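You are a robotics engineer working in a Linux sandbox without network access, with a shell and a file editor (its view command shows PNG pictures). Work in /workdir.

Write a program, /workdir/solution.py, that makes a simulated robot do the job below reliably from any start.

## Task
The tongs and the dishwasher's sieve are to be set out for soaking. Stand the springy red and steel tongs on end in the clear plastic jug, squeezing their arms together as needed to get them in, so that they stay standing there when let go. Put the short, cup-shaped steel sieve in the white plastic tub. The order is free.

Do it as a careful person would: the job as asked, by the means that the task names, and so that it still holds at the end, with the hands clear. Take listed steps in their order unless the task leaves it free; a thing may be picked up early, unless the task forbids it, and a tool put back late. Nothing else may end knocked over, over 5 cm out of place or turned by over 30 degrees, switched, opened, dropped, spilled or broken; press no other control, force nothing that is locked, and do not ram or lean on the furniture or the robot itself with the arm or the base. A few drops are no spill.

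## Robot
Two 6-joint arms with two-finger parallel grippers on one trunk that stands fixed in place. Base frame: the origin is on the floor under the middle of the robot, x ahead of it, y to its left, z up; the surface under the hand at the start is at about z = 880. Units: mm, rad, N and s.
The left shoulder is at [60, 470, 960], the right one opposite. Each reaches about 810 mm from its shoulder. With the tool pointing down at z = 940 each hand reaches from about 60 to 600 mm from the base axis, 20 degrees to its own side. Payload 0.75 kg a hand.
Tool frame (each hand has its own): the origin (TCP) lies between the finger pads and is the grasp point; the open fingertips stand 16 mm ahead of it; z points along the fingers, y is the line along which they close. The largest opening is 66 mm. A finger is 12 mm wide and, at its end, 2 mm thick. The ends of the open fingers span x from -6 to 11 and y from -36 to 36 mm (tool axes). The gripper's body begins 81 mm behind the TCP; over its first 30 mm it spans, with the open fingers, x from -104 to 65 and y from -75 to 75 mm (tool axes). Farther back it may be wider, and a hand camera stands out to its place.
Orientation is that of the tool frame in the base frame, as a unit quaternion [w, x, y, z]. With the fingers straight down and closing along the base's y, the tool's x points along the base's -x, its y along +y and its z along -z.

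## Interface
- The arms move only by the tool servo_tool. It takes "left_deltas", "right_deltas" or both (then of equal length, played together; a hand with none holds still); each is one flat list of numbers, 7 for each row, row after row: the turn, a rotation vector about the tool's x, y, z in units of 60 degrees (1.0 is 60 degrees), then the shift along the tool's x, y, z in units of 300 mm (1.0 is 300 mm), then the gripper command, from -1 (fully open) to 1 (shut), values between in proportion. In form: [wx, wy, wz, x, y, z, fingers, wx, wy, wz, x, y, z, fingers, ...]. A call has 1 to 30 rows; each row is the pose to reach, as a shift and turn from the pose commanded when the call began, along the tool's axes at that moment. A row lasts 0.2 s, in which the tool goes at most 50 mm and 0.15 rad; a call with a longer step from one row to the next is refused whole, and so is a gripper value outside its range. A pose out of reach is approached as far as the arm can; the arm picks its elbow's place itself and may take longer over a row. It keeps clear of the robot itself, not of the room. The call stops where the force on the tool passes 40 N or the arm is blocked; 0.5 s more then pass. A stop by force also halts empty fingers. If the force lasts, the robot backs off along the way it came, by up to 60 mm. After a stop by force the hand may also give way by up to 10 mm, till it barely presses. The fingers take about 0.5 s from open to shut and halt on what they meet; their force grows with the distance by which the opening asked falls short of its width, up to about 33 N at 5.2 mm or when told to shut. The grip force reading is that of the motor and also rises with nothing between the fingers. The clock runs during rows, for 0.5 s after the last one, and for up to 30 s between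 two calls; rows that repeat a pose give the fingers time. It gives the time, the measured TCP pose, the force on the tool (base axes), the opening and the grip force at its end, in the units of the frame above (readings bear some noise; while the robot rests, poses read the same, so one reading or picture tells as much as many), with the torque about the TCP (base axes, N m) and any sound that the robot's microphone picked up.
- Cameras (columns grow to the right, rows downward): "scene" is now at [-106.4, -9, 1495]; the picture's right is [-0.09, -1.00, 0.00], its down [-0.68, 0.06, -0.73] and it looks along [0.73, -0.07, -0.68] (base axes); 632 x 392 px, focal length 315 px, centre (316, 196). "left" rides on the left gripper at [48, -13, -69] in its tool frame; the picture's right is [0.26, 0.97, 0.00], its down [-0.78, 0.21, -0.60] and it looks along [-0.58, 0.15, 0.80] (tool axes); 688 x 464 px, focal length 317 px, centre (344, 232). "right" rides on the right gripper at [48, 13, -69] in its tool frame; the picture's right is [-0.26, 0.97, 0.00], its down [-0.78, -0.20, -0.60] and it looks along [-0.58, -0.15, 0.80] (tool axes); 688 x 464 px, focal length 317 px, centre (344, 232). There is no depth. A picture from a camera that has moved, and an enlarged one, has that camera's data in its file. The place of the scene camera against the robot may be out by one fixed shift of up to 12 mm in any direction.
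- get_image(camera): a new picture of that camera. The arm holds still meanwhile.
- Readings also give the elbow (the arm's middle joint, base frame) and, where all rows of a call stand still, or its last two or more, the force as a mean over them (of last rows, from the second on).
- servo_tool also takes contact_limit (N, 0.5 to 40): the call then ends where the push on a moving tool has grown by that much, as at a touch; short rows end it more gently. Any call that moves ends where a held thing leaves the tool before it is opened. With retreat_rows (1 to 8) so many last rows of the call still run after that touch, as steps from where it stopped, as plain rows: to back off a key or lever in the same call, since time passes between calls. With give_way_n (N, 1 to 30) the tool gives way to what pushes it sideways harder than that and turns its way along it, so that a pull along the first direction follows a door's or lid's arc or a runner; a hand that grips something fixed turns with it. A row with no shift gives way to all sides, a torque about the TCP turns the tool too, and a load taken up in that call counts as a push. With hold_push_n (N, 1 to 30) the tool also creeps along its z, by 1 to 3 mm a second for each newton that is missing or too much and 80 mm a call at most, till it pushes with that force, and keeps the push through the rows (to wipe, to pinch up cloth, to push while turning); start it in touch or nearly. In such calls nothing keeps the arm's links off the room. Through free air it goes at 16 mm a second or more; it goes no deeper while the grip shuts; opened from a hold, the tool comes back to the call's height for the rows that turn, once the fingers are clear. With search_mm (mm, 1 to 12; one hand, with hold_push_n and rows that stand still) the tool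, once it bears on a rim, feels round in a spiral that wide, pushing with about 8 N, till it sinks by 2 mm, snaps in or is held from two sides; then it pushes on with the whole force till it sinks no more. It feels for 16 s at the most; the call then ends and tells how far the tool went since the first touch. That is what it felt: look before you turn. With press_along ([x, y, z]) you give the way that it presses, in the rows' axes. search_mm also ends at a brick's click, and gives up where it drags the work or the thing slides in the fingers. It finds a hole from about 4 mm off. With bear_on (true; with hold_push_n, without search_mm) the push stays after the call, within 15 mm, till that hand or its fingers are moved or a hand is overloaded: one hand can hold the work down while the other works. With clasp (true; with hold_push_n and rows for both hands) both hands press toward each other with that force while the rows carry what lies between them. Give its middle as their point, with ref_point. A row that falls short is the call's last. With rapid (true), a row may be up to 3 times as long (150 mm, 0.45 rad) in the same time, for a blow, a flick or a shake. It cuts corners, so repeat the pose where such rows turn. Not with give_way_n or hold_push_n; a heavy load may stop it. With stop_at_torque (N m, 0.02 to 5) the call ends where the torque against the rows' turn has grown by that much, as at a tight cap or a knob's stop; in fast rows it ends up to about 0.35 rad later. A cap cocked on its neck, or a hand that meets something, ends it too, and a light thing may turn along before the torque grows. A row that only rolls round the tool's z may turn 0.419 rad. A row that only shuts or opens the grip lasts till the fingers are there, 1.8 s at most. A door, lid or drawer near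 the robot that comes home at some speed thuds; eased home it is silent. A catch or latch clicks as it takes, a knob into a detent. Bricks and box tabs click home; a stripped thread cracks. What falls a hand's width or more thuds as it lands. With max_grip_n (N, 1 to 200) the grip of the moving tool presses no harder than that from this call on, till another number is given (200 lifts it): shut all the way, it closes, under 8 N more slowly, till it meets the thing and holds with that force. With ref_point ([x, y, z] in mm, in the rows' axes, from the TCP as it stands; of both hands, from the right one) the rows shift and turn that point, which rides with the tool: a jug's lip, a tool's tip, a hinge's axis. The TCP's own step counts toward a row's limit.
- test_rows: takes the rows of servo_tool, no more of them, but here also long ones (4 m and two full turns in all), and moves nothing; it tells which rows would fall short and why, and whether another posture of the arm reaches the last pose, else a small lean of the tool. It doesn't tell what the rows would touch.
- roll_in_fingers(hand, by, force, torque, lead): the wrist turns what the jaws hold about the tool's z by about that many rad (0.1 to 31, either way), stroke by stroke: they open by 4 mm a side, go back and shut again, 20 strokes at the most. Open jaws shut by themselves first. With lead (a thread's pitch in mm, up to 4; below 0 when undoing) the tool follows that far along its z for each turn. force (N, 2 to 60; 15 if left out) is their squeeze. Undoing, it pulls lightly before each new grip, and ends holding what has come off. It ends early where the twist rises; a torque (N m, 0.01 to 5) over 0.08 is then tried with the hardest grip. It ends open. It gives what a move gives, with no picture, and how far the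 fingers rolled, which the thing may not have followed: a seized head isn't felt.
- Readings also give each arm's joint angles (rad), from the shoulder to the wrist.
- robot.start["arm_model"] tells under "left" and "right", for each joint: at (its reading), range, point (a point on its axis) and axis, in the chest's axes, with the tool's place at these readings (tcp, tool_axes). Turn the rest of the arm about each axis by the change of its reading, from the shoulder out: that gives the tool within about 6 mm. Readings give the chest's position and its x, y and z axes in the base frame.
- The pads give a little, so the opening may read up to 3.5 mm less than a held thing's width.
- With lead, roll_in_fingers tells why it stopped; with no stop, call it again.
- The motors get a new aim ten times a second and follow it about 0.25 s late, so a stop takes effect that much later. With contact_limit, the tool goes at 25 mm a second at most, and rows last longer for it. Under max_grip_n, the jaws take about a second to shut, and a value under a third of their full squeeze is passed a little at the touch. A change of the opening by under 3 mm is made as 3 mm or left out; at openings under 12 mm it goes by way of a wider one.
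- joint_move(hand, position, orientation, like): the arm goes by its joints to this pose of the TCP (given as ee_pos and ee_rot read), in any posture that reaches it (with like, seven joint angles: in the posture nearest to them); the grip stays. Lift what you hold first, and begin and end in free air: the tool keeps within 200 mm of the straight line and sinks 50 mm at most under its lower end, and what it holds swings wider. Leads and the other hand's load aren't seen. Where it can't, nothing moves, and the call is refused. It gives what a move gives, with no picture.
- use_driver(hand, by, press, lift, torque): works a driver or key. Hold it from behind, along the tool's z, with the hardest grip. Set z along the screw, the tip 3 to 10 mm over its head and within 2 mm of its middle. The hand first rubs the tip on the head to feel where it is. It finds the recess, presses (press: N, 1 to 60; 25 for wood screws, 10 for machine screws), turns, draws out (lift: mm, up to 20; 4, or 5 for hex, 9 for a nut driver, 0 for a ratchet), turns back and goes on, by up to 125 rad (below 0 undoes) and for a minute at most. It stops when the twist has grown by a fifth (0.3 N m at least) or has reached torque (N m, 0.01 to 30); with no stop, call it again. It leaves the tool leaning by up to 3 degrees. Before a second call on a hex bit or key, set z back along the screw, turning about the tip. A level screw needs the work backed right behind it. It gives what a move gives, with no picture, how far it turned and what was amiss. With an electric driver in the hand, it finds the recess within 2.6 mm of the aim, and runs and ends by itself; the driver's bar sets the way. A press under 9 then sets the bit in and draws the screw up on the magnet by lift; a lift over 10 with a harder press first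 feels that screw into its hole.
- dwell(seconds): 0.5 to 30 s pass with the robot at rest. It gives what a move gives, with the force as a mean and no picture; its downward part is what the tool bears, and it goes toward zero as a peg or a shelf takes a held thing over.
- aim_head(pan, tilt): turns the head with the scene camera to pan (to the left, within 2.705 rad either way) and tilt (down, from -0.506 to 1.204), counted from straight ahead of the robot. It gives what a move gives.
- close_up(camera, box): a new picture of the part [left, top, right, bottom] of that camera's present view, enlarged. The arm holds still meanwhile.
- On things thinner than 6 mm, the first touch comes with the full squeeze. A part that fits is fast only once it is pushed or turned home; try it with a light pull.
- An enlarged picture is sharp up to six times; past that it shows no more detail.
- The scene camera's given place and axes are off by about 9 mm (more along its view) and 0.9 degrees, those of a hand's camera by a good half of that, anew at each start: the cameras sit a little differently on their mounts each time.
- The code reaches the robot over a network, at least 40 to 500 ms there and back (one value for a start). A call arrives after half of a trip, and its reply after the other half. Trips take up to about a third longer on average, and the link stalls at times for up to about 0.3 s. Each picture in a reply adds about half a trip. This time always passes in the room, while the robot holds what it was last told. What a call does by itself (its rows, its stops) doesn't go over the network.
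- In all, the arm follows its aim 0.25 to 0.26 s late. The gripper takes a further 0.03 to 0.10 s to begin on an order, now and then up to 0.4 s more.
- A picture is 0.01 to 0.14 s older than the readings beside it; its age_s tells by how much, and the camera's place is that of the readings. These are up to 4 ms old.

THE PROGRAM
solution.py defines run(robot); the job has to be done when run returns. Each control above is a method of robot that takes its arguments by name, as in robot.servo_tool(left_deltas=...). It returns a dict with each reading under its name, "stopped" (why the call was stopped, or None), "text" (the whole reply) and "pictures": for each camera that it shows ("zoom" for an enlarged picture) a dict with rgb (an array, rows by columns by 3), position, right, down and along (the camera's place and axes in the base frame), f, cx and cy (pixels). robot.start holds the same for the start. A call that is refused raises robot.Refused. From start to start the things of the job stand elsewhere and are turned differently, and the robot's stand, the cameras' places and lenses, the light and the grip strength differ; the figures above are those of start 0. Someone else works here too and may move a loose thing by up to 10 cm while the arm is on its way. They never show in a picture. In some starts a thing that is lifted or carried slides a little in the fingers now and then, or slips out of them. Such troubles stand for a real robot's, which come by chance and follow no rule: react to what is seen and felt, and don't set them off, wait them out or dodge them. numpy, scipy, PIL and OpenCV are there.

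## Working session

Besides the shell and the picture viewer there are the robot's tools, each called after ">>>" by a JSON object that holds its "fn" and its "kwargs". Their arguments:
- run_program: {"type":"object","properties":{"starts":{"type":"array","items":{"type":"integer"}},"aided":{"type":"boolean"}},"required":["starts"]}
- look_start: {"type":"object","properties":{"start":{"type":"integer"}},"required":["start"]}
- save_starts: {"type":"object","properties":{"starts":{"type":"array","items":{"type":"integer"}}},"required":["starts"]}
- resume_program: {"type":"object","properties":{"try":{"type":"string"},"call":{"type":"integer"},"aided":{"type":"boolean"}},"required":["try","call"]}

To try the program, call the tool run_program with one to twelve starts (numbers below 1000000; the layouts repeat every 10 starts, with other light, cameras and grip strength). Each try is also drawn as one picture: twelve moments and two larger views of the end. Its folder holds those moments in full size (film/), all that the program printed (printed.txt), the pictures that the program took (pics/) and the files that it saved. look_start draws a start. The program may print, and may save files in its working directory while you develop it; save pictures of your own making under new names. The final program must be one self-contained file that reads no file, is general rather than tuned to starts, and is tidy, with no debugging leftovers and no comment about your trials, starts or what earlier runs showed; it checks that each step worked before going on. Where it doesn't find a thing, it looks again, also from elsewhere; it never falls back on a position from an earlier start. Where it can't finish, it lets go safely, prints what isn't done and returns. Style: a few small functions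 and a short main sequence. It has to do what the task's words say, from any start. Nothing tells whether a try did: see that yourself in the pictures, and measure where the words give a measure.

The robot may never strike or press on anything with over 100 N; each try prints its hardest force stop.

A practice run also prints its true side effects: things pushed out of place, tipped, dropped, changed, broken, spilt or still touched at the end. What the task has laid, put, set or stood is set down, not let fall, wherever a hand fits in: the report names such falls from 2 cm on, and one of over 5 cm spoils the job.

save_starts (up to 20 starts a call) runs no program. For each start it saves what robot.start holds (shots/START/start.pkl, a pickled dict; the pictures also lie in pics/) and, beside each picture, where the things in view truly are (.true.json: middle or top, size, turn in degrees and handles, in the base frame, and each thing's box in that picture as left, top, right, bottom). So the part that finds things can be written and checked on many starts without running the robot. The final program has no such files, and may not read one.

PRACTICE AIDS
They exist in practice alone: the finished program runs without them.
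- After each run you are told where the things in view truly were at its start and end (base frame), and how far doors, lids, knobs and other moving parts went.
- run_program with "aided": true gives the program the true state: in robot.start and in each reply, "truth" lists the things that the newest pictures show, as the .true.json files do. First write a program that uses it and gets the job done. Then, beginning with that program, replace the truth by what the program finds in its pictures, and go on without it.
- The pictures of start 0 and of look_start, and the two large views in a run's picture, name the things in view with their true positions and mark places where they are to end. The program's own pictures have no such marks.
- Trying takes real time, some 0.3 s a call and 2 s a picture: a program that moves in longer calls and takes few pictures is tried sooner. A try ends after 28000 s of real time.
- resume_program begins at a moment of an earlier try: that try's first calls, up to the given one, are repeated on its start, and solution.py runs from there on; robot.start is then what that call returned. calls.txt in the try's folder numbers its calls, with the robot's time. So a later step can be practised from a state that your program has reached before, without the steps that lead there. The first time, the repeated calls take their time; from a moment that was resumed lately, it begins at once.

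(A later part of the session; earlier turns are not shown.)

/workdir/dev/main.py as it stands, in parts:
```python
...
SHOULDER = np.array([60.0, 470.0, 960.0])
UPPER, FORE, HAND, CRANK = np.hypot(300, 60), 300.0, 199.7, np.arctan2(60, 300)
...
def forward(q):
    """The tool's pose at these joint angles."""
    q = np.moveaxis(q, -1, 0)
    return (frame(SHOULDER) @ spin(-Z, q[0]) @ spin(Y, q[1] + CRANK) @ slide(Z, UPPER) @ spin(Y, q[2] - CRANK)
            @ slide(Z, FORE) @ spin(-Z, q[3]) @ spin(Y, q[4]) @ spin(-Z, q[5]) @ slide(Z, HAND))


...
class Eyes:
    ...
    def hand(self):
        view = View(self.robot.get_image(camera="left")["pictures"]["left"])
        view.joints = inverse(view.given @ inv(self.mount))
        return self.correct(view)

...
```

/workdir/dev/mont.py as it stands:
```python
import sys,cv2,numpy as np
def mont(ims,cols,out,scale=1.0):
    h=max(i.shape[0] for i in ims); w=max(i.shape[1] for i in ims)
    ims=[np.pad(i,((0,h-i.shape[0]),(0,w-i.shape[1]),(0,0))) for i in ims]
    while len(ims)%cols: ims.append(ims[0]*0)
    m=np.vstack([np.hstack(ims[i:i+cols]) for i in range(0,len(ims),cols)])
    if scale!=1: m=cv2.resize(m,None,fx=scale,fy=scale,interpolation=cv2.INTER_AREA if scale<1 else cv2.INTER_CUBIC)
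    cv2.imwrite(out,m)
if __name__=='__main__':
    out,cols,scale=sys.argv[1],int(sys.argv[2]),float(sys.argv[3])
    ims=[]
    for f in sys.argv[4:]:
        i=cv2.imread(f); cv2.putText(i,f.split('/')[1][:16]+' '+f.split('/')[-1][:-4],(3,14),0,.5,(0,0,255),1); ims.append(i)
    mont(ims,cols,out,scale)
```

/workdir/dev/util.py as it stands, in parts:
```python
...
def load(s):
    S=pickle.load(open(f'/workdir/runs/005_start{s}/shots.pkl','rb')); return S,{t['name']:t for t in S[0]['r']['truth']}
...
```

>>> {"fn": "run_program", "kwargs": {"starts": [0,1,2,3,4,5,6,7,8,9], "aided": true}}

```text
start 0: the program ran to its end; ended at 173 s after 64 calls; force stops 0; side effects: none; picture: runs/007_start0/film.png
truly, at the start (base frame, mm): serving tongs middle [336.0, 150.0, 877.0], turned -90.0 degrees; dosing jug middle [654.0, 56.0, 938.0], turned -144.0 degrees; tank sieve middle [441.0, 100.0, 912.0], turned 70.0 degrees; food tub middle [719.0, 227.0, 900.0], turned 177.0 degrees; tongs' arm middle [370.0, 150.0, 876.0], turned to -0.0 degrees (shut 0.0, open 15.0); fork drawer middle [396.0, -557.0, 737.0], slid to 0.0 (shut 0.0, open 368.0)
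truly, at the end (base frame, mm): serving tongs middle [658.0, 95.0, 989.0], turned -46.0 degrees; dosing jug middle [654.0, 56.0, 938.0], turned -144.0 degrees; tank sieve middle [717.0, 227.0, 916.0], turned 117.0 degrees; food tub middle [719.0, 227.0, 900.0], turned 177.0 degrees; fork drawer middle [396.0, -557.0, 737.0], slid to 0.0 (shut 0.0, open 368.0)
truly, parts that move: tongs' arm turns from 0 (shut) to 15 (open) degrees: -0 at the start, -0 to 15 on the way, 0.2 at the end; fork drawer slides from 0 (shut) to 368 (open) mm: 0 at the start, 0 to 0 on the way, 0 at the end; swivel spout turns from -50 (shut) to 4 (open) degrees: 0 at the start, 0 to 0 on the way, 0 at the end; cold tap head turns from 0 (shut) to 90 (open) degrees: 0 at the start, 0 to 0 on the way, 0 at the end; hot tap head turns from 0 (shut) to 90 (open) degrees: 0 at the start, 0 to 0 on the way, 0 at the end; spray gun turns from -35 (shut) to 35 (open) degrees: 0 at the start, 0 to 0 on the way, 0 at the end

start 1: the program ran to its end; ended at 82 s after 27 calls; force stops 0; side effects: none; picture: runs/007_start1/film.png
truly, at the start (base frame, mm): serving tongs middle [377.0, 37.0, 877.0], turned -95.0 degrees; dosing jug middle [543.0, -50.0, 938.0], turned -176.0 degrees; tank sieve middle [500.0, 91.0, 912.0], turned -107.0 degrees; food tub middle [704.0, 128.0, 900.0], turned 8.0 degrees; tongs' arm middle [411.0, 35.0, 876.0], turned to -0.0 degrees (shut 0.0, open 15.0)
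truly, at the end (base frame, mm): serving tongs middle [377.0, 37.0, 877.0], turned -95.0 degrees; dosing jug middle [543.0, -50.0, 938.0], turned -176.0 degrees; tank sieve middle [467.0, 131.0, 912.0], turned -108.0 degrees; food tub middle [704.0, 128.0, 900.0], turned 8.0 degrees; tongs' arm middle [411.0, 35.0, 876.0], turned to -0.0 degrees (shut 0.0, open 15.0); spray gun middle [745.0, 397.0, 1162.0], turned to 0.0 degrees (shut -35.0, open 35.0); big sponge middle [887.0, 217.0, 917.0]; spray gun trigger middle [745.0, 427.0, 1181.0], turned to -0.0 degrees (shut 0.0, open 7.0); swivel spout middle [746.0, 480.0, 1167.0], turned to 0.0 degrees (shut -50.0, open 4.0)
truly, parts that move: tongs' arm turns from 0 (shut) to 15 (open) degrees: -0 at the start, -0 to -0 on the way, -0 at the end; spray gun turns from -35 (shut) to 35 (open) degrees: 0 at the start, 0 to 0 on the way, 0 at the end; spray gun trigger turns from 0 (shut) to 7 (open) degrees: -0 at the start, -0 to -0 on the way, -0 at the end; swivel spout turns from -50 (shut) to 4 (open) degrees: 0 at the start, 0 to 0 on the way, 0 at the end
EXC Setback('the sieve is not where it was')

start 2: the program ran to its end; ended at 103 s after 39 calls; force stops 1, the hardest at 40 N; side effects: sieve is still touched; picture: runs/007_start2/film.png
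truly, at the start (base frame, mm): serving tongs middle [339.0, 171.0, 877.0], turned -91.0 degrees; dosing jug middle [503.0, 65.0, 938.0], turned 65.0 degrees; tank sieve middle [513.0, 223.0, 912.0], turned -2.0 degrees; food tub middle [713.0, 181.0, 900.0], turned -1.0 degrees; tongs' arm middle [373.0, 171.0, 876.0], turned to -0.0 degrees (shut 0.0, open 15.0); fork drawer middle [396.0, -557.0, 737.0], slid to 0.0 (shut 0.0, open 368.0)
truly, at the end (base frame, mm): serving tongs middle [339.0, 171.0, 877.0], turned -91.0 degrees; dosing jug middle [503.0, 65.0, 938.0], turned 65.0 degrees; tank sieve middle [712.0, 178.0, 973.0], turned -28.0 degrees; food tub middle [713.0, 181.0, 900.0], turned -1.0 degrees; big sponge middle [887.0, 317.0, 917.0]; spray gun middle [745.0, 497.0, 1162.0], turned to 0.0 degrees (shut -35.0, open 35.0); cold tap head middle [912.0, 486.0, 1013.0], turned to 0.0 degrees (shut 0.0, open 90.0); tongs' arm middle [373.0, 171.0, 876.0], turned to -0.0 degrees (shut 0.0, open 15.0); spray gun trigger middle [745.0, 527.0, 1181.0], turned to -0.0 degrees (shut 0.0, open 7.0); glove scrap middle [865.0, 548.0, 907.0]; swivel spout middle [746.0, 580.0, 1167.0], turned to 0.0 degrees (shut -50.0, open 4.0); fork drawer middle [396.0, -557.0, 737.0], slid to 0.0 (shut 0.0, open 368.0)
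truly, parts that move: tongs' arm turns from 0 (shut) to 15 (open) degrees: -0 at the start, -0 to -0 on the way, -0 at the end; fork drawer slides from 0 (shut) to 368 (open) mm: 0 at the start, 0 to 0 on the way, 0 at the end; spray gun turns from -35 (shut) to 35 (open) degrees: 0 at the start, 0 to 0 on the way, 0 at the end; swivel spout turns from -50 (shut) to 4 (open) degrees: 0 at the start, 0 to 0 on the way, 0 at the end; cold tap head turns from 0 (shut) to 90 (open) degrees: 0 at the start, 0 to 0 on the way, 0 at the end; spray gun trigger turns from 0 (shut) to 7 (open) degrees: -0 at the start, -0 to -0 on the way, -0 at the end
EXC Setback('the arm stopped: stopped in row 13 (left hand): the force on the tool passed its limit at 40 N (the readings are from after the stop); the commanded pose is now the measured one')

start 3: the program ran to its end; ended at 181 s after 68 calls; force stops 0; side effects: none; picture: runs/007_start3/film.png
truly, at the start (base frame, mm): serving tongs middle [336.0, 50.0, 877.0], turned -90.0 degrees; dosing jug middle [592.0, -48.0, 938.0], turned 12.0 degrees; tank sieve middle [431.0, 55.0, 912.0], turned -88.0 degrees; food tub middle [705.0, 110.0, 900.0], turned -2.0 degrees; tongs' arm middle [370.0, 50.0, 876.0], turned to -0.0 degrees (shut 0.0, open 15.0)
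truly, at the end (base frame, mm): serving tongs middle [571.0, -22.0, 989.0], turned -65.0 degrees; dosing jug middle [592.0, -49.0, 938.0], turned 12.0 degrees; tank sieve middle [694.0, 112.0, 916.0], turned -61.0 degrees; food tub middle [705.0, 110.0, 900.0], turned -2.0 degrees; spray gun trigger middle [745.0, 427.0, 1181.0], turned to -0.0 degrees (shut 0.0, open 7.0); spray gun middle [745.0, 397.0, 1162.0], turned to 0.0 degrees (shut -35.0, open 35.0); swivel spout middle [746.0, 480.0, 1167.0], turned to 0.0 degrees (shut -50.0, open 4.0)
truly, parts that move: tongs' arm turns from 0 (shut) to 15 (open) degrees: -0 at the start, -0 to 15 on the way, 0.1 at the end; spray gun turns from -35 (shut) to 35 (open) degrees: 0 at the start, 0 to 0 on the way, 0 at the end; swivel spout turns from -50 (shut) to 4 (open) degrees: 0 at the start, 0 to 0 on the way, 0 at the end; cold tap head turns from 0 (shut) to 90 (open) degrees: 0 at the start, 0 to 0 on the way, 0 at the end; spout valve turns from 0 (shut) to 90 (open) degrees: 90 at the start, 90 to 90 on the way, 90 at the end; spray gun trigger turns from 0 (shut) to 7 (open) degrees: -0 at the start, -0 to -0 on the way, -0 at the end

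start 4: the program ran to its end; ended at 75 s after 28 calls; force stops 0; side effects: none; picture: runs/007_start4/film.png
truly, at the start (base frame, mm): serving tongs middle [336.0, 100.0, 877.0], turned -90.0 degrees; dosing jug middle [451.0, 48.0, 938.0], turned 174.0 degrees; tank sieve middle [477.0, 196.0, 912.0], turned -89.0 degrees; food tub middle [648.0, 115.0, 900.0], turned 114.0 degrees; tongs' arm middle [370.0, 100.0, 876.0], turned to -0.0 degrees (shut 0.0, open 15.0)
truly, at the end (base frame, mm): serving tongs middle [336.0, 100.0, 877.0], turned -90.0 degrees; dosing jug middle [451.0, 48.0, 938.0], turned 174.0 degrees; tank sieve middle [496.0, 150.0, 912.0], turned -88.0 degrees; food tub middle [648.0, 115.0, 900.0], turned 114.0 degrees; tongs' arm middle [370.0, 100.0, 876.0], turned to -0.0 degrees (shut 0.0, open 15.0); spray gun middle [745.0, 447.0, 1162.0], turned to 0.0 degrees (shut -35.0, open 35.0); spray gun trigger middle [745.0, 477.0, 1181.0], turned to -0.0 degrees (shut 0.0, open 7.0); big sponge middle [887.0, 267.0, 917.0]; swivel spout middle [746.0, 530.0, 1167.0], turned to 0.0 degrees (shut -50.0, open 4.0)
truly, parts that move: tongs' arm turns from 0 (shut) to 15 (open) degrees: -0 at the start, -0 to -0 on the way, -0 at the end; spray gun turns from -35 (shut) to 35 (open) degrees: 0 at the start, 0 to 0 on the way, 0 at the end; swivel spout turns from -50 (shut) to 4 (open) degrees: 0 at the start, 0 to 0 on the way, 0 at the end; cold tap head turns from 0 (shut) to 90 (open) degrees: 0 at the start, 0 to 0 on the way, 0 at the end; spray gun trigger turns from 0 (shut) to 7 (open) degrees: -0 at the start, -0 to -0 on the way, -0 at the end
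EXC Setback('the sieve is not where it was')

start 5: the program ran to its end; ended at 179 s after 65 calls; force stops 0; side effects: none; picture: runs/007_start5/film.png
truly, at the start (base frame, mm): serving tongs middle [336.0, 150.0, 877.0], turned -90.0 degrees; dosing jug middle [462.0, 79.0, 938.0], turned 94.0 degrees; tank sieve middle [512.0, 243.0, 912.0], turned -32.0 degrees; food tub middle [713.0, 138.0, 900.0], turned 78.0 degrees; tongs' arm middle [370.0, 150.0, 876.0], turned to -0.0 degrees (shut 0.0, open 15.0); fork drawer middle [396.0, -557.0, 737.0], slid to 0.0 (shut 0.0, open 368.0)
truly, at the end (base frame, mm): serving tongs middle [448.0, 85.0, 989.0], turned -36.0 degrees; dosing jug middle [462.0, 79.0, 938.0], turned 94.0 degrees; tank sieve middle [709.0, 138.0, 916.0], turned -38.0 degrees; food tub middle [713.0, 138.0, 900.0], turned 78.0 degrees; tongs' arm middle [429.0, 59.0, 989.0], turned to 0.8 degrees (shut 0.0, open 15.0); fork drawer middle [396.0, -557.0, 737.0], slid to 0.0 (shut 0.0, open 368.0); spray gun middle [745.0, 497.0, 1162.0], turned to 0.0 degrees (shut -35.0, open 35.0)
truly, parts that move: tongs' arm turns from 0 (shut) to 15 (open) degrees: -0 at the start, -0 to 15 on the way, 0.8 at the end; fork drawer slides from 0 (shut) to 368 (open) mm: 0 at the start, 0 to 0 on the way, 0 at the end; spray gun turns from -35 (shut) to 35 (open) degrees: 0 at the start, 0 to 0 on the way, 0 at the end; swivel spout turns from -50 (shut) to 4 (open) degrees: 0 at the start, 0 to 0 on the way, 0 at the end; cold tap head turns from 0 (shut) to 90 (open) degrees: 0 at the start, 0 to 0 on the way, 0 at the end

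start 6: the program ran to its end; ended at 180 s after 74 calls; force stops 0; side effects: none; picture: runs/007_start6/film.png
truly, at the start (base frame, mm): serving tongs middle [336.0, 50.0, 877.0], turned -90.0 degrees; dosing jug middle [560.0, -54.0, 938.0], turned -90.0 degrees; tank sieve middle [427.0, 21.0, 912.0], turned 53.0 degrees; food tub middle [667.0, 119.0, 900.0], turned -13.0 degrees; swivel spout middle [746.0, 480.0, 1167.0], turned to 0.0 degrees (shut -50.0, open 4.0); spray gun trigger middle [745.0, 427.0, 1181.0], turned to -0.0 degrees (shut 0.0, open 7.0)
truly, at the end (base frame, mm): serving tongs middle [561.0, -2.0, 989.0], turned -69.0 degrees; dosing jug middle [560.0, -54.0, 938.0], turned -90.0 degrees; tank sieve middle [660.0, 123.0, 916.0], turned 105.0 degrees; food tub middle [667.0, 119.0, 900.0], turned -13.0 degrees
truly, parts that move: swivel spout turns from -50 (shut) to 4 (open) degrees: 0 at the start, 0 to 0 on the way, 0 at the end; spray gun trigger turns from 0 (shut) to 7 (open) degrees: -0 at the start, -0 to -0 on the way, -0 at the end; spray gun turns from -35 (shut) to 35 (open) degrees: 0 at the start, 0 to 0 on the way, 0 at the end; tongs' arm turns from 0 (shut) to 15 (open) degrees: -0 at the start, -0 to 15 on the way, 0 at the end; cold tap head turns from 0 (shut) to 90 (open) degrees: 0 at the start, 0 to 0 on the way, 0 at the end; spout valve turns from 0 (shut) to 90 (open) degrees: 90 at the start, 90 to 90 on the way, 90 at the end; hot tap head turns from 0 (shut) to 90 (open) degrees: 0 at the start, 0 to 0 on the way, 0 at the end

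start 7: the program ran to its end; ended at 102 s after 37 calls; force stops 1, the hardest at 40 N; side effects: sieve is still touched; picture: runs/007_start7/film.png
truly, at the start (base frame, mm): serving tongs middle [404.0, 198.0, 877.0], turned -92.0 degrees; dosing jug middle [539.0, 58.0, 938.0], turned 170.0 degrees; tank sieve middle [511.0, 215.0, 912.0], turned 64.0 degrees; food tub middle [719.0, 186.0, 900.0], turned 178.0 degrees; tongs' arm middle [438.0, 198.0, 876.0], turned to -0.0 degrees (shut 0.0, open 15.0); fork drawer middle [396.0, -557.0, 737.0], slid to 0.0 (shut 0.0, open 368.0)
truly, at the end (base frame, mm): serving tongs middle [404.0, 198.0, 877.0], turned -92.0 degrees; dosing jug middle [539.0, 58.0, 938.0], turned 170.0 degrees; tank sieve middle [708.0, 190.0, 985.0], turned 126.0 degrees; food tub middle [719.0, 186.0, 900.0], turned 178.0 degrees; big sponge middle [887.0, 317.0, 917.0]; tongs' arm middle [438.0, 198.0, 876.0], turned to -0.0 degrees (shut 0.0, open 15.0); spray gun middle [745.0, 497.0, 1162.0], turned to 0.0 degrees (shut -35.0, open 35.0); cold tap head middle [912.0, 486.0, 1013.0], turned to 0.0 degrees (shut 0.0, open 90.0); spray gun trigger middle [745.0, 527.0, 1181.0], turned to -0.0 degrees (shut 0.0, open 7.0); swivel spout middle [746.0, 580.0, 1167.0], turned to 0.0 degrees (shut -50.0, open 4.0); fork drawer middle [396.0, -557.0, 737.0], slid to 0.0 (shut 0.0, open 368.0)
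truly, parts that move: tongs' arm turns from 0 (shut) to 15 (open) degrees: -0 at the start, -0 to -0 on the way, -0 at the end; fork drawer slides from 0 (shut) to 368 (open) mm: 0 at the start, 0 to 0 on the way, 0 at the end; spray gun turns from -35 (shut) to 35 (open) degrees: 0 at the start, 0 to 0 on the way, 0 at the end; spout valve turns from 0 (shut) to 90 (open) degrees: 90 at the start, 90 to 90 on the way, 90 at the end; cold tap head turns from 0 (shut) to 90 (open) degrees: 0 at the start, 0 to 0 on the way, 0 at the end; spray gun trigger turns from 0 (shut) to 7 (open) degrees: -0 at the start, -0 to -0 on the way, -0 at the end; swivel spout turns from -50 (shut) to 4 (open) degrees: 0 at the start, 0 to 0 on the way, 0 at the end
EXC Setback('the arm stopped: stopped in row 6 (left hand): the force on the tool passed its limit at 40 N (the readings are from after the stop); the commanded pose is now the measured one')

start 8: the program ran to its end; ended at 74 s after 27 calls; force stops 0; side effects: none; picture: runs/007_start8/film.png
truly, at the start (base frame, mm): serving tongs middle [336.0, 50.0, 877.0], turned -90.0 degrees; dosing jug middle [650.0, -43.0, 938.0], turned 32.0 degrees; tank sieve middle [448.0, 42.0, 912.0], turned 177.0 degrees; food tub middle [719.0, 134.0, 900.0], turned 0.0 degrees; tongs' arm middle [370.0, 50.0, 876.0], turned to -0.0 degrees (shut 0.0, open 15.0)
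truly, at the end (base frame, mm): serving tongs middle [336.0, 50.0, 877.0], turned -90.0 degrees; dosing jug middle [650.0, -43.0, 938.0], turned 32.0 degrees; tank sieve middle [437.0, -15.0, 912.0], turned 177.0 degrees; food tub middle [719.0, 134.0, 900.0], turned 0.0 degrees; tongs' arm middle [370.0, 50.0, 876.0], turned to -0.0 degrees (shut 0.0, open 15.0)
truly, parts that move: tongs' arm turns from 0 (shut) to 15 (open) degrees: -0 at the start, -0 to -0 on the way, -0 at the end; spray gun turns from -35 (shut) to 35 (open) degrees: 0 at the start, 0 to 0 on the way, 0 at the end; swivel spout turns from -50 (shut) to 4 (open) degrees: 0 at the start, 0 to 0 on the way, 0 at the end; cold tap head turns from 0 (shut) to 90 (open) degrees: 0 at the start, 0 to 0 on the way, 0 at the end; spout valve turns from 0 (shut) to 90 (open) degrees: 90 at the start, 90 to 90 on the way, 90 at the end
EXC Setback('the sieve is not where it was')

start 9: the program ran to its end; ended at 70 s after 28 calls; force stops 0; side effects: none; picture: runs/007_start9/film.png
truly, at the start (base frame, mm): serving tongs middle [336.0, 150.0, 877.0], turned -90.0 degrees; dosing jug middle [522.0, 51.0, 938.0], turned -100.0 degrees; tank sieve middle [419.0, 207.0, 912.0], turned 92.0 degrees; food tub middle [730.0, 173.0, 900.0], turned -87.0 degrees; tongs' arm middle [370.0, 150.0, 876.0], turned to -0.0 degrees (shut 0.0, open 15.0); fork drawer middle [396.0, -557.0, 737.0], slid to 0.0 (shut 0.0, open 368.0)
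truly, at the end (base frame, mm): serving tongs middle [336.0, 150.0, 877.0], turned -90.0 degrees; dosing jug middle [522.0, 51.0, 938.0], turned -100.0 degrees; tank sieve middle [491.0, 205.0, 912.0], turned 90.0 degrees; food tub middle [730.0, 173.0, 900.0], turned -87.0 degrees; tongs' arm middle [370.0, 150.0, 876.0], turned to -0.0 degrees (shut 0.0, open 15.0); spray gun middle [745.0, 497.0, 1162.0], turned to 0.0 degrees (shut -35.0, open 35.0); fork drawer middle [396.0, -557.0, 737.0], slid to 0.0 (shut 0.0, open 368.0)
truly, parts that move: tongs' arm turns from 0 (shut) to 15 (open) degrees: -0 at the start, -0 to -0 on the way, -0 at the end; fork drawer slides from 0 (shut) to 368 (open) mm: 0 at the start, 0 to 0 on the way, 0 at the end; spray gun turns from -35 (shut) to 35 (open) degrees: 0 at the start, 0 to 0 on the way, 0 at the end; swivel spout turns from -50 (shut) to 4 (open) degrees: 0 at the start, 0 to 0 on the way, 0 at the end; spout valve turns from 0 (shut) to 90 (open) degrees: 90 at the start, 90 to 90 on the way, 90 at the end
EXC Setback('the sieve is not where it was')
```

```bash
cd /workdir/runs; for s in 2 7; do echo == $s; grep -A9 "fit#8" 007_start$s/log.txt | cut -c1-330 | grep -v Traceback; done; echo; for s in 0 6; do echo == $s; sed -n '/fit#7/,$p' 007_start$s/log.txt | cut -c1-170; done; grep -h -B1 -A1 "pick q" 007_start[1489]/log.txt | cut -c1-150
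```

```text
== 2
[90] fit#8 check_hold q=0.54  moved [ 0.7 -4.8 -0.3] turn [-2.7  1.1 -0.7] at [504.3 220.  941. ]
[96]    truth tank sieve [714.0, 182.0, 995.0] -26.0 8 [944.0, 1047.0]
[98]    truth tank sieve [717.0, 181.0, 1002.0] -26.0 9 [949.0, 1054.0]
[98] travel calls 35-36 miss [ 2.9 -0.2 -0.6] 0.6deg at [ 708.9  180.9 1046.4] w 5.8 gf 5.3 F [19.0, -7.8, 2.8]
[98] fit#9 check_hold q=0.70  moved [ 1.5 -3.2 -1.8] turn [-1.8 -3.2  1.8] at [709.3 178.2 953.5]
[98] fit#10 confirm_tub q=0.78  moved [0.4 0.2 0.4] turn [0.  0.1 0.1] at [706.  182.  868.4]
[102]    truth tank sieve [712.0, 178.0, 973.0] -28.0 6 [923.0, 1023.0]
[102] STOP call 39 time: 102.5
left_ee_pos: [709.9, 168.8, 1028.2]
left_ee_rot: [0.408, 0.169, 0.886, -0.142]
== 7
[90] fit#8 check_hold q=0.59  moved [ -7.5 -18.6   3.9] turn [-1.3 13.6 -6.1] at [502.8 205.6 942.6]
[98]    truth tank sieve [708.0, 191.0, 998.0] 126.0 1 [953.0, 1044.0]
[98] travel calls 34-34 miss [ 2.2 -0.8 -0.3] 0.6deg at [ 710.3  200.6 1035.5] w 2.9 gf 32.9 F [-31.6, 11.4, -9.3]
[98] fit#9 check_hold q=0.41  moved [-9.3 -2.1 -5.6] turn [ 7.6 -1.5 -1.8] at [700.3 196.1 950.1]
[98] fit#10 confirm_tub q=0.77  moved [-0.4 -0.1  1.3] turn [0.3 0.3 0.1] at [717.8 195.  869.3]
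[102]    truth tank sieve [708.0, 190.0, 986.0] 126.0 1 [940.0, 1031.0]
[102] STOP call 37 time: 101.8
left_ee_pos: [709.9, 195.6, 1025.0]
left_ee_rot: [0.008, 0.804, -0.446, 0.394]
left_force: [-33.8, 12.5, -10.2]

== 0
[66] fit#7 pick q=0.73  moved [ 2.7 -1.1 -1.2] turn [-0.1  0.2  1.1] at [447.3  97.7 866.8]
[70] straight calls 28-29 miss [ 0.8 -0.8  0.8] 0.4deg at [449.7  95.8 948.9] w 28.1 gf 0.1 F [2.2, -1.5, 6.2]
[73] grip calls 30-30  at [448.4  95.5 947. ] w 2.9 gf 32.9 F [6.3, -2.6, 5.8]
[76]    truth tank sieve [440.0, 100.0, 983.0] 69.0 0 [938.0, 1028.0]
[76] straight calls 31-31 miss [-0.7  0.3 -9.8] 1.2deg at [ 447.6   95.9 1017.2] w 2.9 gf 33.2 F [2.4, -1.8, -10.2]
[76] fit#8 check_hold q=0.69  moved [-3.8 -0.6 -3. ] turn [-2.7 -2.2  1.4] at [441.8  98.8 934.1]
[82]    truth tank sieve [719.0, 227.0, 1003.0] 118.0 4 [954.0, 1051.0]
[82] travel calls 33-33 miss [ 2.2  0.9 -2.6] 0.5deg at [ 724.9  224.4 1036.7] w 2.5 gf 33.4 F [-30.2, 6.3, -7.3]
[82] fit#9 check_hold q=0.51  moved [-3.3 -6.4  1.2] turn [-4.4 -2.3 -0.9] at [719.2 219.5 954.6]
[82] fit#10 confirm_tub q=0.73  moved [0.1 0.1 0.7] turn [ 0.4  0.3 -0.1] at [724.1 224.1 868.7]
[86]    truth tank sieve [718.0, 227.0, 930.0] 119.0 7 [881.0, 979.0]
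[88]    truth tank sieve [717.0, 231.0, 930.0] 118.0 7 [881.0, 980.0]
[90]    truth tank sieve [719.0, 228.0, 934.0] 119.0 7 [885.0, 984.0]
[90] straight calls 36-38 miss [ 1.  -0.4 -2.3] 0.3deg at [723.2 223.4 968.2] w 2.5 gf 32.5 F [-5.1, 1.6, -5.1]
[92]    truth tank sieve [718.0, 228.0, 923.0] 119.0 8 [873.0, 973.0]
[92] straight calls 39-39 miss [-0.2 -0.5  4.5] 0.7deg at [722.  223.3 957. ] w 2.5 gf 33.3 F [5.4, -0.9, 2.5]
[94]    truth tank sieve [717.0, 227.0, 916.0] 117.0 0 [872.0, 961.0]
[94] grip calls 40-40  at [721.9 223.1 957.2] w 28.4 gf 0.0 F [-10.0, 2.5, 0.5]
[98] straight calls 41-41 miss [  2.1   1.2 -12.7] 1.0deg at [ 670.8  261.7 1031.1] w 28.4 gf 0.0 F [22.9, -6.5, -1.2]
[107] travel calls 42-43 miss [-4.3  4.8  4.7] 1.7deg at [ 295.7  434.8 1154.7] w 65.9 gf 0.0 F [11.6, -2.1, 8.5]
[107] fit#11 confirm_tongs q=0.92  moved [ 1.8  0.2 -1.8] turn [-0.2  0.1 -0.1] at [356.6 264.  866.2]
[107] fit#12 confirm_jug q=0.66  moved [ 3.8  1.4 -2.9] turn [-0.4 -0.4 -0. ] at [679.   65.7 865.1]
[114] travel calls 46-46 miss [-2.9 -2.8 -0.1] 0.7deg at [353.6 227.6 964.5] w 65.9 gf 0.1 F [1.7, -1.4, 6.4]
[114] fit#13 pick q=0.89  moved [-0.5 -0.3 -1.3] turn [-0.   0.2 -0.3] at [356.2 263.7 866.7]
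[120] straight calls 48-50 miss [ 0.4  0.3 -1.1] 0.3deg at [356.  205.5 886. ] w 54.0 gf 0.0 F [-12.2, 7.8, -0.6]
[124]    truth serving tongs [352.0, 150.0, 877.0] -82.0 0 [868.0, 886.0]
[124] SOUND 51 ['heard: thud']
[124] grip calls 51-51  at [356.7 206.1 886.1] w 16.2 gf 30.6 F [-10.0, 6.5, 0.0]
[128]    truth serving tongs [353.0, 152.0, 971.0] -82.0 15 [930.0, 1012.0]
[128] straight calls 52-52 miss [ 0.8  0.7 -1.1] 0.4deg at [357.5 206.8 994.9] w 16.2 gf 30.3 F [1.5, -1.3, -10.0]
[128] fit#14 check_hold q=0.49  moved [3.1 1.7 9. ] turn [-0.2  8.2 -4.2] at [359.9 266.2 984.8]
[135]    truth serving tongs [450.0, 77.0, 1046.0] -34.0 41 [1014.0, 1079.0]
[141]    truth serving tongs [550.0, 81.0, 1100.0] -13.0 94 [1008.0, 1191.0]
[148]    truth serving tongs [627.0, 109.0, 1135.0] -66.0 128 [1032.0, 1239.0]
[148] travel calls 54-56 miss [ 2.4  2.1 -3.2] 1.1deg at [ 606.9  142.8 1178.5] w 16.2 gf 30.1 F [-15.4, 6.7, -3.3]
[148] fit#15 check_hold q=0.81  moved [-0.6  0.3 -9.5] turn [5.7 6.1 3.5] at [ 596.9  153.7 1227.6]
[148] fit#16 confirm_jug q=0.65  moved [ 0.4 -0.1 -3. ] turn [-0.5 -0.3  0. ] at [679.4  65.6 865. ]
[155]    truth serving tongs [652.0, 88.0, 1014.0] -75.0 105 [891.0, 1137.0]
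[155] straight calls 59-59 miss [-0.3 -0.8 -1.7] 0.3deg at [ 642.5  103.4 1070.8] w 16.2 gf 30.3 F [-17.9, 9.6, -0.6]
[157]    truth serving tongs [658.0, 84.0, 995.0] -79.0 103 [872.0, 1119.0]
[157] straight calls 60-60 miss [ 1.3 -0.1 -2.4] 0.4deg at [ 650.    98.  1052.7] w 16.2 gf 30.2 F [-18.6, 8.7, -0.4]
[160]    truth serving tongs [658.0, 95.0, 989.0] -46.0 112 [872.0, 1107.0]
[160] grip calls 61-61  at [ 649.9   96.5 1055.8] w 53.6 gf 0.1 F [-6.2, 4.8, 2.1]
[163] straight calls 62-62 miss [  2.5   1.4 -11.2] 0.9deg at [ 599.3  151.3 1111.6] w 53.6 gf 0.0 F [17.8, -8.6, -0.9]
[173] travel calls 63-64 miss [-4.6  4.1  2.6] 0.9deg at [ 295.4  434.1 1152.6] w 53.6 gf 0.0 F [11.8, -1.1, 7.9]
== 6
[62] fit#7 pick q=0.77  moved [ 0.1  0.7 -2.1] turn [ 0.1 -0.1  2.6] at [421.8  20.  865.9]
[70] straight calls 28-32 miss [-0.1  0.6 -3.1] 0.8deg at [423.   19.2 944.1] w 28.1 gf 0.1 F [17.9, -10.9, -4.2]
[73]    truth tank sieve [425.0, 22.0, 913.0] 54.0 0 [868.0, 958.0]
[73] grip calls 33-33  at [422.4  18.3 945. ] w 2.0 gf 28.5 F [18.7, -11.4, -0.4]
[76]    truth tank sieve [426.0, 23.0, 986.0] 55.0 0 [942.0, 1031.0]
[76] straight calls 34-34 miss [ 1.6  0.9 -6.4] 1.2deg at [ 424.    19.2 1018.6] w 2.0 gf 27.7 F [-0.3, 0.1, -10.1]
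[76] fit#8 check_hold q=0.70  moved [-5.2 -1.6 -2.8] turn [3.3 4.1 0.3] at [418.4  20.7 936.7]
[82]    truth tank sieve [668.0, 118.0, 1006.0] 110.0 5 [957.0, 1055.0]
[82] travel calls 36-36 miss [ 3.8  0.5 -0.7] 0.7deg at [ 665.4  114.4 1037.3] w 2.0 gf 28.0 F [-16.3, 7.5, -1.8]
[82] fit#9 check_hold q=0.58  moved [-7.3 -1.4  2.7] turn [ 3.6 -3.1  1.6] at [658.1 115.6 958. ]
[82] fit#10 confirm_tub q=0.73  moved [ 1.1  0.  -0.3] turn [-0.1 -0.2 -0. ] at [664.3 114.7 867.7]
[87]    truth tank sieve [669.0, 124.0, 929.0] 109.0 7 [880.0, 979.0]
[88]    truth tank sieve [667.0, 122.0, 928.0] 109.0 7 [879.0, 977.0]
[90]    truth tank sieve [667.0, 121.0, 931.0] 108.0 7 [882.0, 980.0]
[91]    truth tank sieve [668.0, 124.0, 929.0] 109.0 7 [879.0, 979.0]
[92]    truth tank sieve [666.0, 120.0, 935.0] 108.0 7 [886.0, 985.0]
[92] straight calls 39-43 miss [-0.7 -0.9 -0.5] 0.2deg at [662.1 116.4 967.2] w 2.0 gf 28.9 F [18.2, -6.6, -5.2]
[96]    truth tank sieve [664.0, 122.0, 916.0] 109.0 0 [872.0, 961.0]
[96] straight calls 44-44 miss [ 1.9  1.8 -1.9] 0.7deg at [664.7 119.2 947.7] w 2.0 gf 28.0 F [-10.7, 4.0, 4.4]
[98] grip calls 45-45  at [664.7 120.  944.7] w 27.7 gf 0.1 F [-4.2, 1.3, 3.2]
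[102]    truth tank sieve [660.0, 123.0, 916.0] 105.0 0 [872.0, 961.0]
[102] straight calls 46-46 miss [  1.3   1.7 -12. ] 1.3deg at [ 623.1  172.  1017.8] w 28.1 gf 0.1 F [21.2, -9.8, -0.8]
[110] travel calls 47-48 miss [-4.9  1.4  3.9] 1.4deg at [ 295.1  431.4 1153.9] w 66.0 gf 0.1 F [11.8, -3.2, 9.3]
[110] fit#11 confirm_tongs q=0.93  moved [ 1.3 -0.3 -1.7] turn [-0.4  0.3  0.2] at [347.6 163.1 866.3]
[110] fit#12 confirm_jug q=0.85  moved [ 0.6  0.1 -0.3] turn [-0.1  0.1 -0. ] at [556.1 -37.9 867.7]
[118] travel calls 51-51 miss [ 0.1  1.  -2.5] 0.7deg at [347.5 132.7 961.6] w 66.0 gf 0.0 F [0.1, 0.9, 5.4]
[118] fit#13 pick q=0.95  moved [-0.2  0.6 -0.1] turn [ 0.1 -0.1 -0.8] at [347.4 163.7 867.9]
[125] straight calls 53-57 miss [ 1.2  0.  -0.9] 0.6deg at [347.4 105.9 887.8] w 54.1 gf 0.0 F [7.7, -8.4, -1.9]
[129]    truth serving tongs [352.0, 51.0, 877.0] -82.0 0 [868.0, 886.0]
[129] SOUND 58 ['heard: thud']
[129] grip calls 58-58  at [347.5 107.  887.4] w 16.2 gf 24.4 F [5.4, -5.4, -0.4]
[132]    truth serving tongs [353.0, 52.0, 980.0] -82.0 1 [969.0, 991.0]
[132] straight calls 59-59 miss [ 1.8  2.2 -6.1] 1.0deg at [349.4 109.2 991.3] w 16.2 gf 24.5 F [-0.1, 0.5, -10.1]
[132] fit#14 check_hold q=0.59  moved [-1.6 -2.2 -2.4] turn [-1.5 -0.8  0.6] at [347.3 164.  970.3]
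[139]    truth serving tongs [398.0, -4.0, 1074.0] -33.0 44 [1046.0, 1102.0]
[145]    truth serving tongs [466.0, -10.0, 1131.0] -12.0 89 [1042.0, 1221.0]
[151]    truth serving tongs [536.0, 16.0, 1142.0] -78.0 116 [1026.0, 1257.0]
[151] travel calls 61-63 miss [ 3.7  0.4 -1.6] 0.9deg at [ 517.    44.7 1191.7] w 16.2 gf 24.6 F [-5.4, 2.4, 0.4]
[151] fit#15 check_hold q=0.87  moved [-2.5 -2.9 -5.5] turn [ 6.7 -0.4 -0.7] at [ 512.4   46.4 1244.8]
[151] fit#16 confirm_jug q=0.79  moved [ 0.4 -0.1 -0.8] turn [-0.1  0.2 -0. ] at [556.6 -38.  867.2]
[157]    truth serving tongs [548.0, -8.0, 1006.0] -94.0 103 [883.0, 1130.0]
[159]    truth serving tongs [548.0, -11.0, 1011.0] -94.0 103 [888.0, 1134.0]
[161]    truth serving tongs [546.0, -11.0, 1012.0] -95.0 104 [889.0, 1135.0]
[161] straight calls 66-69 miss [-0.  -0.2 -3. ] 0.7deg at [ 532.9    6.7 1068.7] w 16.2 gf 23.9 F [9.4, -9.9, -3.2]
[164]    truth serving tongs [551.0, -12.0, 995.0] -96.0 101 [872.0, 1119.0]
[164] straight calls 70-70 miss [ 1.9  1.7 -0.9] 1.0deg at [ 537.6    3.  1052.7] w 16.2 gf 24.3 F [-12.8, 11.8, 3.6]
[166]    truth serving tongs [561.0, -2.0, 989.0] -69.0 112 [871.0, 1106.0]
[166] grip calls 71-71  at [ 537.4    1.2 1048.6] w 54.1 gf 0.1 F [-7.4, 6.1, 2.4]
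[170] straight calls 72-72 miss [-0.5  0.1 -9.9] 1.4deg at [ 499.4   71.2 1089.3] w 54.1 gf 0.0 F [15.3, -11.9, -2.4]
[180] travel calls 73-74 miss [-5.2  2.1  3.9] 0.7deg at [ 294.8  432.1 1153.9] w 54.1 gf 0.0 F [3.1, -2.2, -6.0]
[81] travel calls 26-26 miss [-2.6 -5.3  1.1] 0.1deg at [508.9 161.6 985.1] w 66.0 gf 0.1 F [-16.3, 7.3, 0.2]
[81] fit#7 pick q=-0.07  moved [-2.5 -1.7  1.1] turn [-0.1  0.  -1.9] at [494.6  96.  869.1]
[81] Traceback (most recent call last):
--
[75] travel calls 26-27 miss [4.6 1.7 4.3] 1.3deg at [ 481.7  267.3 1005.2] w 66.0 gf 0.2 F [-6.8, 0.4, 2.3]
[75] fit#7 pick q=0.05  moved [6.5 0.8 0.4] turn [-0.  -0.1 -1.7] at [477.1 206.  868.4]
[75] Traceback (most recent call last):
--
[74] travel calls 26-26 miss [-10.4  -7.5   2.3] 1.8deg at [374.5  62.2 997. ] w 66.0 gf 0.0 F [0.6, -2.5, 5.6]
[74] fit#7 pick q=-0.03  moved [2.6 2.6 2.4] turn [ 0.1 -0.1  2.3] at [446.9  45.4 870.4]
[74] Traceback (most recent call last):
--
[70] travel calls 26-27 miss [-0.  -0.2 -1.4] 0.8deg at [436.3 285.9 983. ] w 66.1 gf 0.1 F [2.8, -0.6, 5.0]
[70] fit#7 pick q=0.26  moved [-0.2  7.3 -1.5] turn [-0.1 -0.1  4.2] at [425.7 223.4 866.5]
[70] Traceback (most recent call last):
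```

```bash
cd /workdir/dev; cat > t_f.py <<'E'
from main import *
import pickle,glob,sys
np.set_printoptions(precision=1,suppress=True,linewidth=200)
rows=[]
for f in sorted(glob.glob('../runs/00[7-9]_*/moves.pkl')+glob.glob('../runs/01*/moves.pkl')):
    M=pickle.load(open(f,'rb'))
    for m in M:
        A=m['aims']; 
        if 'grip' in m['who']: continue
        for j in range(6):
            d=np.diff(A[:,j]); sg=np.sign(A[-1,j]-A[-3,j]) if len(A)>2 else 0
            k=len(d)
            while k>0 and d[k-1]*sg>=0: k-=1
            run=abs(A[-1,j]-A[k,j])
            if run>.07 and abs(m['q'][j]-m['q0'][j])>.01: rows.append((j,sg,m['aims'][-1,j]-m['q'][j],m['opening']==0,*m['q'],int(f.split('start')[1].split('/')[0])))
R=np.array(rows); pickle.dump(R,open('fr.pkl','wb'))
q=R[:,4:10]; T=forward(q); wrist=T[:,:3,3]-HAND*T[:,:3,2]; hand=T[:,:3,3]-110*T[:,:3,2]
u=np.c_[np.cos(-q[:,0]),np.sin(-q[:,0])]
reach=((hand[:,:2]-SHOULDER[:2])*u).sum(1); elbow=UPPER*np.sin(q[:,1]+CRANK)
for j,x in ((0,reach),(1,reach),(2,reach-elbow),(3,np.sin(q[:,4])*np.sin(q[:,3])*np.sin(q[:,1]+q[:,2])*100),(4,(reach-((wrist[:,:2]-SHOULDER[:2])*u).sum(1))),(5,reach)):
    for sg in (1,-1):
        k=(R[:,0]==j)&(R[:,1]==sg); A=np.c_[np.ones(k.sum()),(x[k]-x[R[:,0]==j].mean())/100,R[k,3]]; y=R[k,2]*1000
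        c=np.linalg.lstsq(A,y,rcond=None)[0]; res=y-A@c
        print(j,sg,'n',k.sum(),'xmean %.0f'%x[R[:,0]==j].mean(),'coef',c,'sd %.1f -> %.1f'%(y.std(),res.std()),'per start',np.array([res[R[k,10]==s].mean() if (R[k,10]==s).any() else np.nan for s in range(10)]))
E
python3 t_f.py
```

```text
0 1 n 40 xmean 416 coef [ 3.1  0.5 -1.1] sd 2.4 -> 2.4 per start [-0.4  0.2  2.5  0.6  1.6 -1.3 -1.4  1.5 -0.4  0.7]
0 -1 n 50 xmean 416 coef [ 2.4 -3.6  1.3] sd 6.8 -> 5.2 per start [-0.4  1.2 -0.4  5.  -0.3 -3.  -5.3  2.3  5.8 -1.4]
1 1 n 69 xmean 413 coef [ 9.  -4.5 -2.8] sd 6.4 -> 4.4 per start [-1.3  2.  -2.3  4.9  0.5  0.  -3.6  0.9  2.1 -3. ]
1 -1 n 69 xmean 413 coef [-26.8  -8.8  -3. ] sd 10.4 -> 2.9 per start [-3.4  3.4  0.   1.8  0.   1.1 -1.9 -0.7  2.4  2. ]
2 1 n 61 xmean 327 coef [5.1 3.8 3.5] sd 3.9 -> 3.4 per start [ 0.4 -5.9  1.5  0.6 -4.9  0.4  3.3 -1.9 -2.2 -1.3]
2 -1 n 45 xmean 327 coef [-8.2  5.   0.5] sd 7.5 -> 7.4 per start [ 2.5 -1.4  2.6 -7.2  nan -2.   4.5  0.3  2.3 -0.3]
3 1 n 75 xmean 29 coef [-8.1 17.6 13.1] sd 13.7 -> 11.4 per start [  0.7   0.7 -10.7  -5.8  -2.1   7.2  16.3  -4.1 -13.   -6.7]
3 -1 n 54 xmean 29 coef [-9.4  5.8 10.8] sd 9.1 -> 7.2 per start [-1.8 -5.2 -0.2 -3.8 -3.7  1.4  9.2 -6.7 -4.5 -7.2]
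4 1 n 61 xmean 35 coef [  1.8 -11.9  -0. ] sd 5.7 -> 4.8 per start [-1.4 -0.4 -1.7  0.  -0.2 -0.1  2.3 -0.1  0.1  0.9]
4 -1 n 76 xmean 35 coef [-7.  -2.3  1.2] sd 4.4 -> 4.4 per start [-1.2  0.3  1.8  0.5 -0.1  1.6  0.4 -3.  -1.9  0.1]
5 1 n 77 xmean 421 coef [ 7.9 -0.6 -8.6] sd 8.2 -> 7.0 per start [-1.9 -3.2  1.3  2.6  3.6  1.1 -6.1  2.1  0.1  5.4]
5 -1 n 77 xmean 421 coef [ 2.5 -2.1 -3.2] sd 9.0 -> 8.5 per start [-1.8 -0.3  3.1  6.2 -2.1 -2.2 -9.9  1.8 11.4  2.2]
```

```bash
cd /workdir/runs; sed -n '/fit#7/,/fit#9/p' 007_start2/log.txt | cut -c1-170; sed -n '/STOP/,/Traceback/p' 007_start2/log.txt | cut -c1-250 | head -20; for s in 3 5; do echo == $s; sed -n '/fit#7/,$p' 007_start$s/log.txt | grep -E "truth|grip|check" | cut -c1-130; done; head -45 007_start2/calls.txt | tail -14 | cut -c1-200
```

```text
[72] fit#7 pick q=0.91  moved [ 2.6  1.3 -0.6] turn [0.3 0.1 1.5] at [507.7 224.5 867.4]
[80] straight calls 28-31 miss [-0.1 -0.1  1.1] 0.4deg at [512.3 224.  954.8] w 28.1 gf 0.0 F [4.2, -1.9, -6.7]
[88]    truth tank sieve [515.0, 222.0, 914.0] -1.0 2 [868.0, 960.0]
[88] grip calls 32-32  at [512.5 223.1 958.1] w 5.8 gf 5.6 F [6.7, -5.4, -0.3]
[90]    truth tank sieve [515.0, 222.0, 987.0] -1.0 5 [939.0, 1036.0]
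[90] straight calls 33-33 miss [-2.1 -0.5 -6.3] 1.5deg at [ 510.4  222.7 1031.8] w 5.8 gf 5.4 F [1.3, 1.5, -10.6]
[90] fit#8 check_hold q=0.54  moved [ 0.7 -4.8 -0.3] turn [-2.7  1.1 -0.7] at [504.3 220.  941. ]
[96]    truth tank sieve [714.0, 182.0, 995.0] -26.0 8 [944.0, 1047.0]
[98]    truth tank sieve [717.0, 181.0, 1002.0] -26.0 9 [949.0, 1054.0]
[98] travel calls 35-36 miss [ 2.9 -0.2 -0.6] 0.6deg at [ 708.9  180.9 1046.4] w 5.8 gf 5.3 F [19.0, -7.8, 2.8]
[98] fit#9 check_hold q=0.70  moved [ 1.5 -3.2 -1.8] turn [-1.8 -3.2  1.8] at [709.3 178.2 953.5]
[102] STOP call 39 time: 102.5
left_ee_pos: [709.9, 168.8, 1028.2]
left_ee_rot: [0.408, 0.169, 0.886, -0.142]
left_force: [-35.6, 15.4, -10.6]
left_ft_torque: [-0.2, -0.32, -0.02]
left_width: 5.8
left_grip_force: 5.9
left_joint angles: [0.408, 0.846, 0.0, 0.593, 0.122, 0.817, -0.009]
left_elbow: [301.9, 364.9, 1113.9]
right_ee_pos: [300.3, -470.5, 1158.3]
right_ee_rot: [-0.004, 0.002, 1.0, 0.002]
right_force: [0.0, 0.5, -0.8]
right_ft_torque: [0.02, 0.0, -0.02]
right_width: 66.1
right_grip_force: 0.0
right_joint angles: [-0.005, -0.335, 0.0, 1.583, 0.005, 1.904, -0.002]
right_elbow: [18.1, -470.0, 1263.2]
left j
[102] straight calls 39-39 miss [-0.5 -2.1 43.8] 0.8deg at [ 707.3  177.3 1024.6] w 5.8 gf 5.9 F [-35.6, 15.4, -10.6]
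[102] Traceback (most recent call last):
== 3
[84]    truth tank sieve [433.0, 52.0, 915.0] -88.0 3 [868.0, 962.0]
[84] grip calls 34-34  at [424.5  48.5 950.1] w 5.8 gf 5.0 F [3.2, -1.9, -5.1]
[86]    truth tank sieve [432.0, 52.0, 988.0] -89.0 5 [939.0, 1036.0]
[86] fit#8 check_hold q=0.63  moved [-4.  -9.4  4.4] turn [ 3.8  9.5 -3.8] at [414.6  42.5 943.8]
[91]    truth tank sieve [698.0, 114.0, 993.0] -59.0 5 [944.0, 1042.0]
[91] fit#9 check_hold q=0.41  moved [-1.  -8.7 -4.7] turn [ 4.4  4.4 -2.4] at [680.9 101.5 947.1]
[96]    truth tank sieve [694.0, 110.0, 918.0] -60.0 2 [872.0, 964.0]
[98]    truth tank sieve [697.0, 113.0, 923.0] -60.0 4 [876.0, 971.0]
[99]    truth tank sieve [696.0, 113.0, 934.0] -61.0 5 [885.0, 982.0]
[102]    truth tank sieve [694.0, 112.0, 917.0] -61.0 0 [872.0, 961.0]
[104] grip calls 44-44  at [684.9 104.8 953.7] w 28.4 gf 0.1 F [0.7, -0.2, 5.3]
[134]    truth serving tongs [351.0, 50.0, 877.0] -82.0 0 [868.0, 887.0]
[134] grip calls 55-55  at [340.1 106.3 889.3] w 16.2 gf 28.4 F [-2.3, 1.3, 0.7]
[137]    truth serving tongs [352.0, 52.0, 985.0] -82.0 1 [975.0, 994.0]
[137] fit#14 check_hold q=0.56  moved [ 0.1 -4.3 -0.9] turn [ 0.  -1.2 -0.2] at [339.9 162.9 974.8]
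[144]    truth serving tongs [396.0, -11.0, 1078.0] -34.0 47 [1051.0, 1106.0]
[150]    truth serving tongs [473.0, -22.0, 1131.0] -14.0 91 [1040.0, 1221.0]
[156]    truth serving tongs [550.0, -2.0, 1147.0] -80.0 119 [1034.0, 1261.0]
[156] fit#15 check_hold q=0.83  moved [-0.9 -1.6 -0.6] turn [5.6 1.1 0.3] at [ 519.6   32.3 1251.6]
[162]    truth serving tongs [562.0, -27.0, 1010.0] -93.0 103 [887.0, 1133.0]
[164]    truth serving tongs [564.0, -33.0, 995.0] -95.0 102 [872.0, 1119.0]
[167]    truth serving tongs [571.0, -22.0, 989.0] -65.0 112 [872.0, 1106.0]
[167] grip calls 65-65  at [ 541.9  -17.4 1050.2] w 54.4 gf 0.1 F [-4.3, 5.3, 1.8]
== 5
[77] grip calls 30-30  at [507.  232.7 951.6] w 3.4 gf 32.8 F [-7.0, 3.8, 1.6]
[80]    truth tank sieve [511.0, 244.0, 989.0] -32.0 0 [944.0, 1033.0]
[80] fit#8 check_hold q=0.66  moved [-7.5 -2.2  2.4] turn [-5.9  2.   2.7] at [492.2 235.1 944.1]
[84]    truth tank sieve [706.0, 146.0, 998.0] -29.0 7 [947.0, 1048.0]
[84] fit#9 check_hold q=0.53  moved [-3.8  1.8 -2.7] turn [ 0.5  0.7 -0.1] at [689.2 139.3 951.5]
[89]    truth tank sieve [707.0, 144.0, 925.0] -28.0 6 [875.0, 975.0]
[91]    truth tank sieve [710.0, 146.0, 930.0] -29.0 7 [879.0, 980.0]
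[92]    truth tank sieve [708.0, 146.0, 926.0] -29.0 6 [876.0, 977.0]
[94]    truth tank sieve [707.0, 143.0, 932.0] -29.0 6 [882.0, 982.0]
[97]    truth tank sieve [708.0, 143.0, 921.0] -29.0 7 [870.0, 973.0]
[100]    truth tank sieve [709.0, 138.0, 916.0] -38.0 0 [872.0, 961.0]
[100] grip calls 41-41  at [699.1 129.7 961.8] w 27.7 gf 0.0 F [-0.8, 0.8, 1.4]
[126]    truth serving tongs [351.0, 148.0, 877.0] -83.0 0 [868.0, 886.0]
[126] grip calls 50-50  at [340.3 201.8 887.2] w 16.2 gf 28.8 F [-2.2, 6.2, 9.6]
[129]    truth serving tongs [350.0, 150.0, 985.0] -83.0 0 [975.0, 994.0]
[129] fit#14 check_hold q=0.57  moved [ 1.9 -4.7 -3.4] turn [-0.3 -1.6 -0.7] at [341.2 260.3 971.4]
[137]    truth serving tongs [407.0, 120.0, 1128.0] -109.0 63 [1056.0, 1200.0]
[144]    truth serving tongs [443.0, 68.0, 1152.0] -70.0 99 [1028.0, 1276.0]
[144] fit#15 check_hold q=0.47  moved [ 0.4 -0.2 -4.2] turn [ 2.6 -1.9  1.8] at [ 430.2   66.9 1264.5]
[151]    truth serving tongs [445.0, 71.0, 1008.0] -55.0 103 [885.0, 1131.0]
[152]    truth serving tongs [448.0, 74.0, 1010.0] -54.0 103 [887.0, 1133.0]
[154]    truth serving tongs [448.0, 72.0, 1010.0] -55.0 103 [887.0, 1133.0]
[155]    truth serving tongs [449.0, 72.0, 1014.0] -53.0 104 [891.0, 1137.0]
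[158]    truth serving tongs [445.0, 73.0, 994.0] -52.0 104 [872.0, 1117.0]
[162]    truth serving tongs [448.0, 85.0, 989.0] -36.0 113 [872.0, 1106.0]
[162] grip calls 62-62  at [ 415.7   80.2 1046.2] w 53.5 gf 0.0 F [-0.3, 0.8, 2.6]
26 71.8 s servo_tool
27 72.2 s get_image
28 76.0 s servo_tool
29 77.4 s servo_tool
30 78.9 s servo_tool
31 80.2 s servo_tool
32 87.6 s servo_tool
33 90.3 s servo_tool
34 90.7 s close_up
35 95.9 s servo_tool
36 97.8 s servo_tool
37 98.2 s close_up
38 98.9 s close_up
39 102.5 s servo_tool
```

```bash
cd /workdir; python3 dev/mont.py dev/a.png 4 0.65 runs/007_start0/o{08,09,14,15}* runs/007_start7/o{08,09}* runs/007_start2/o{08,09}* runs/007_start6/o{14,15,16}* runs/007_start0/o12* && echo ok
```

```text
ok
```

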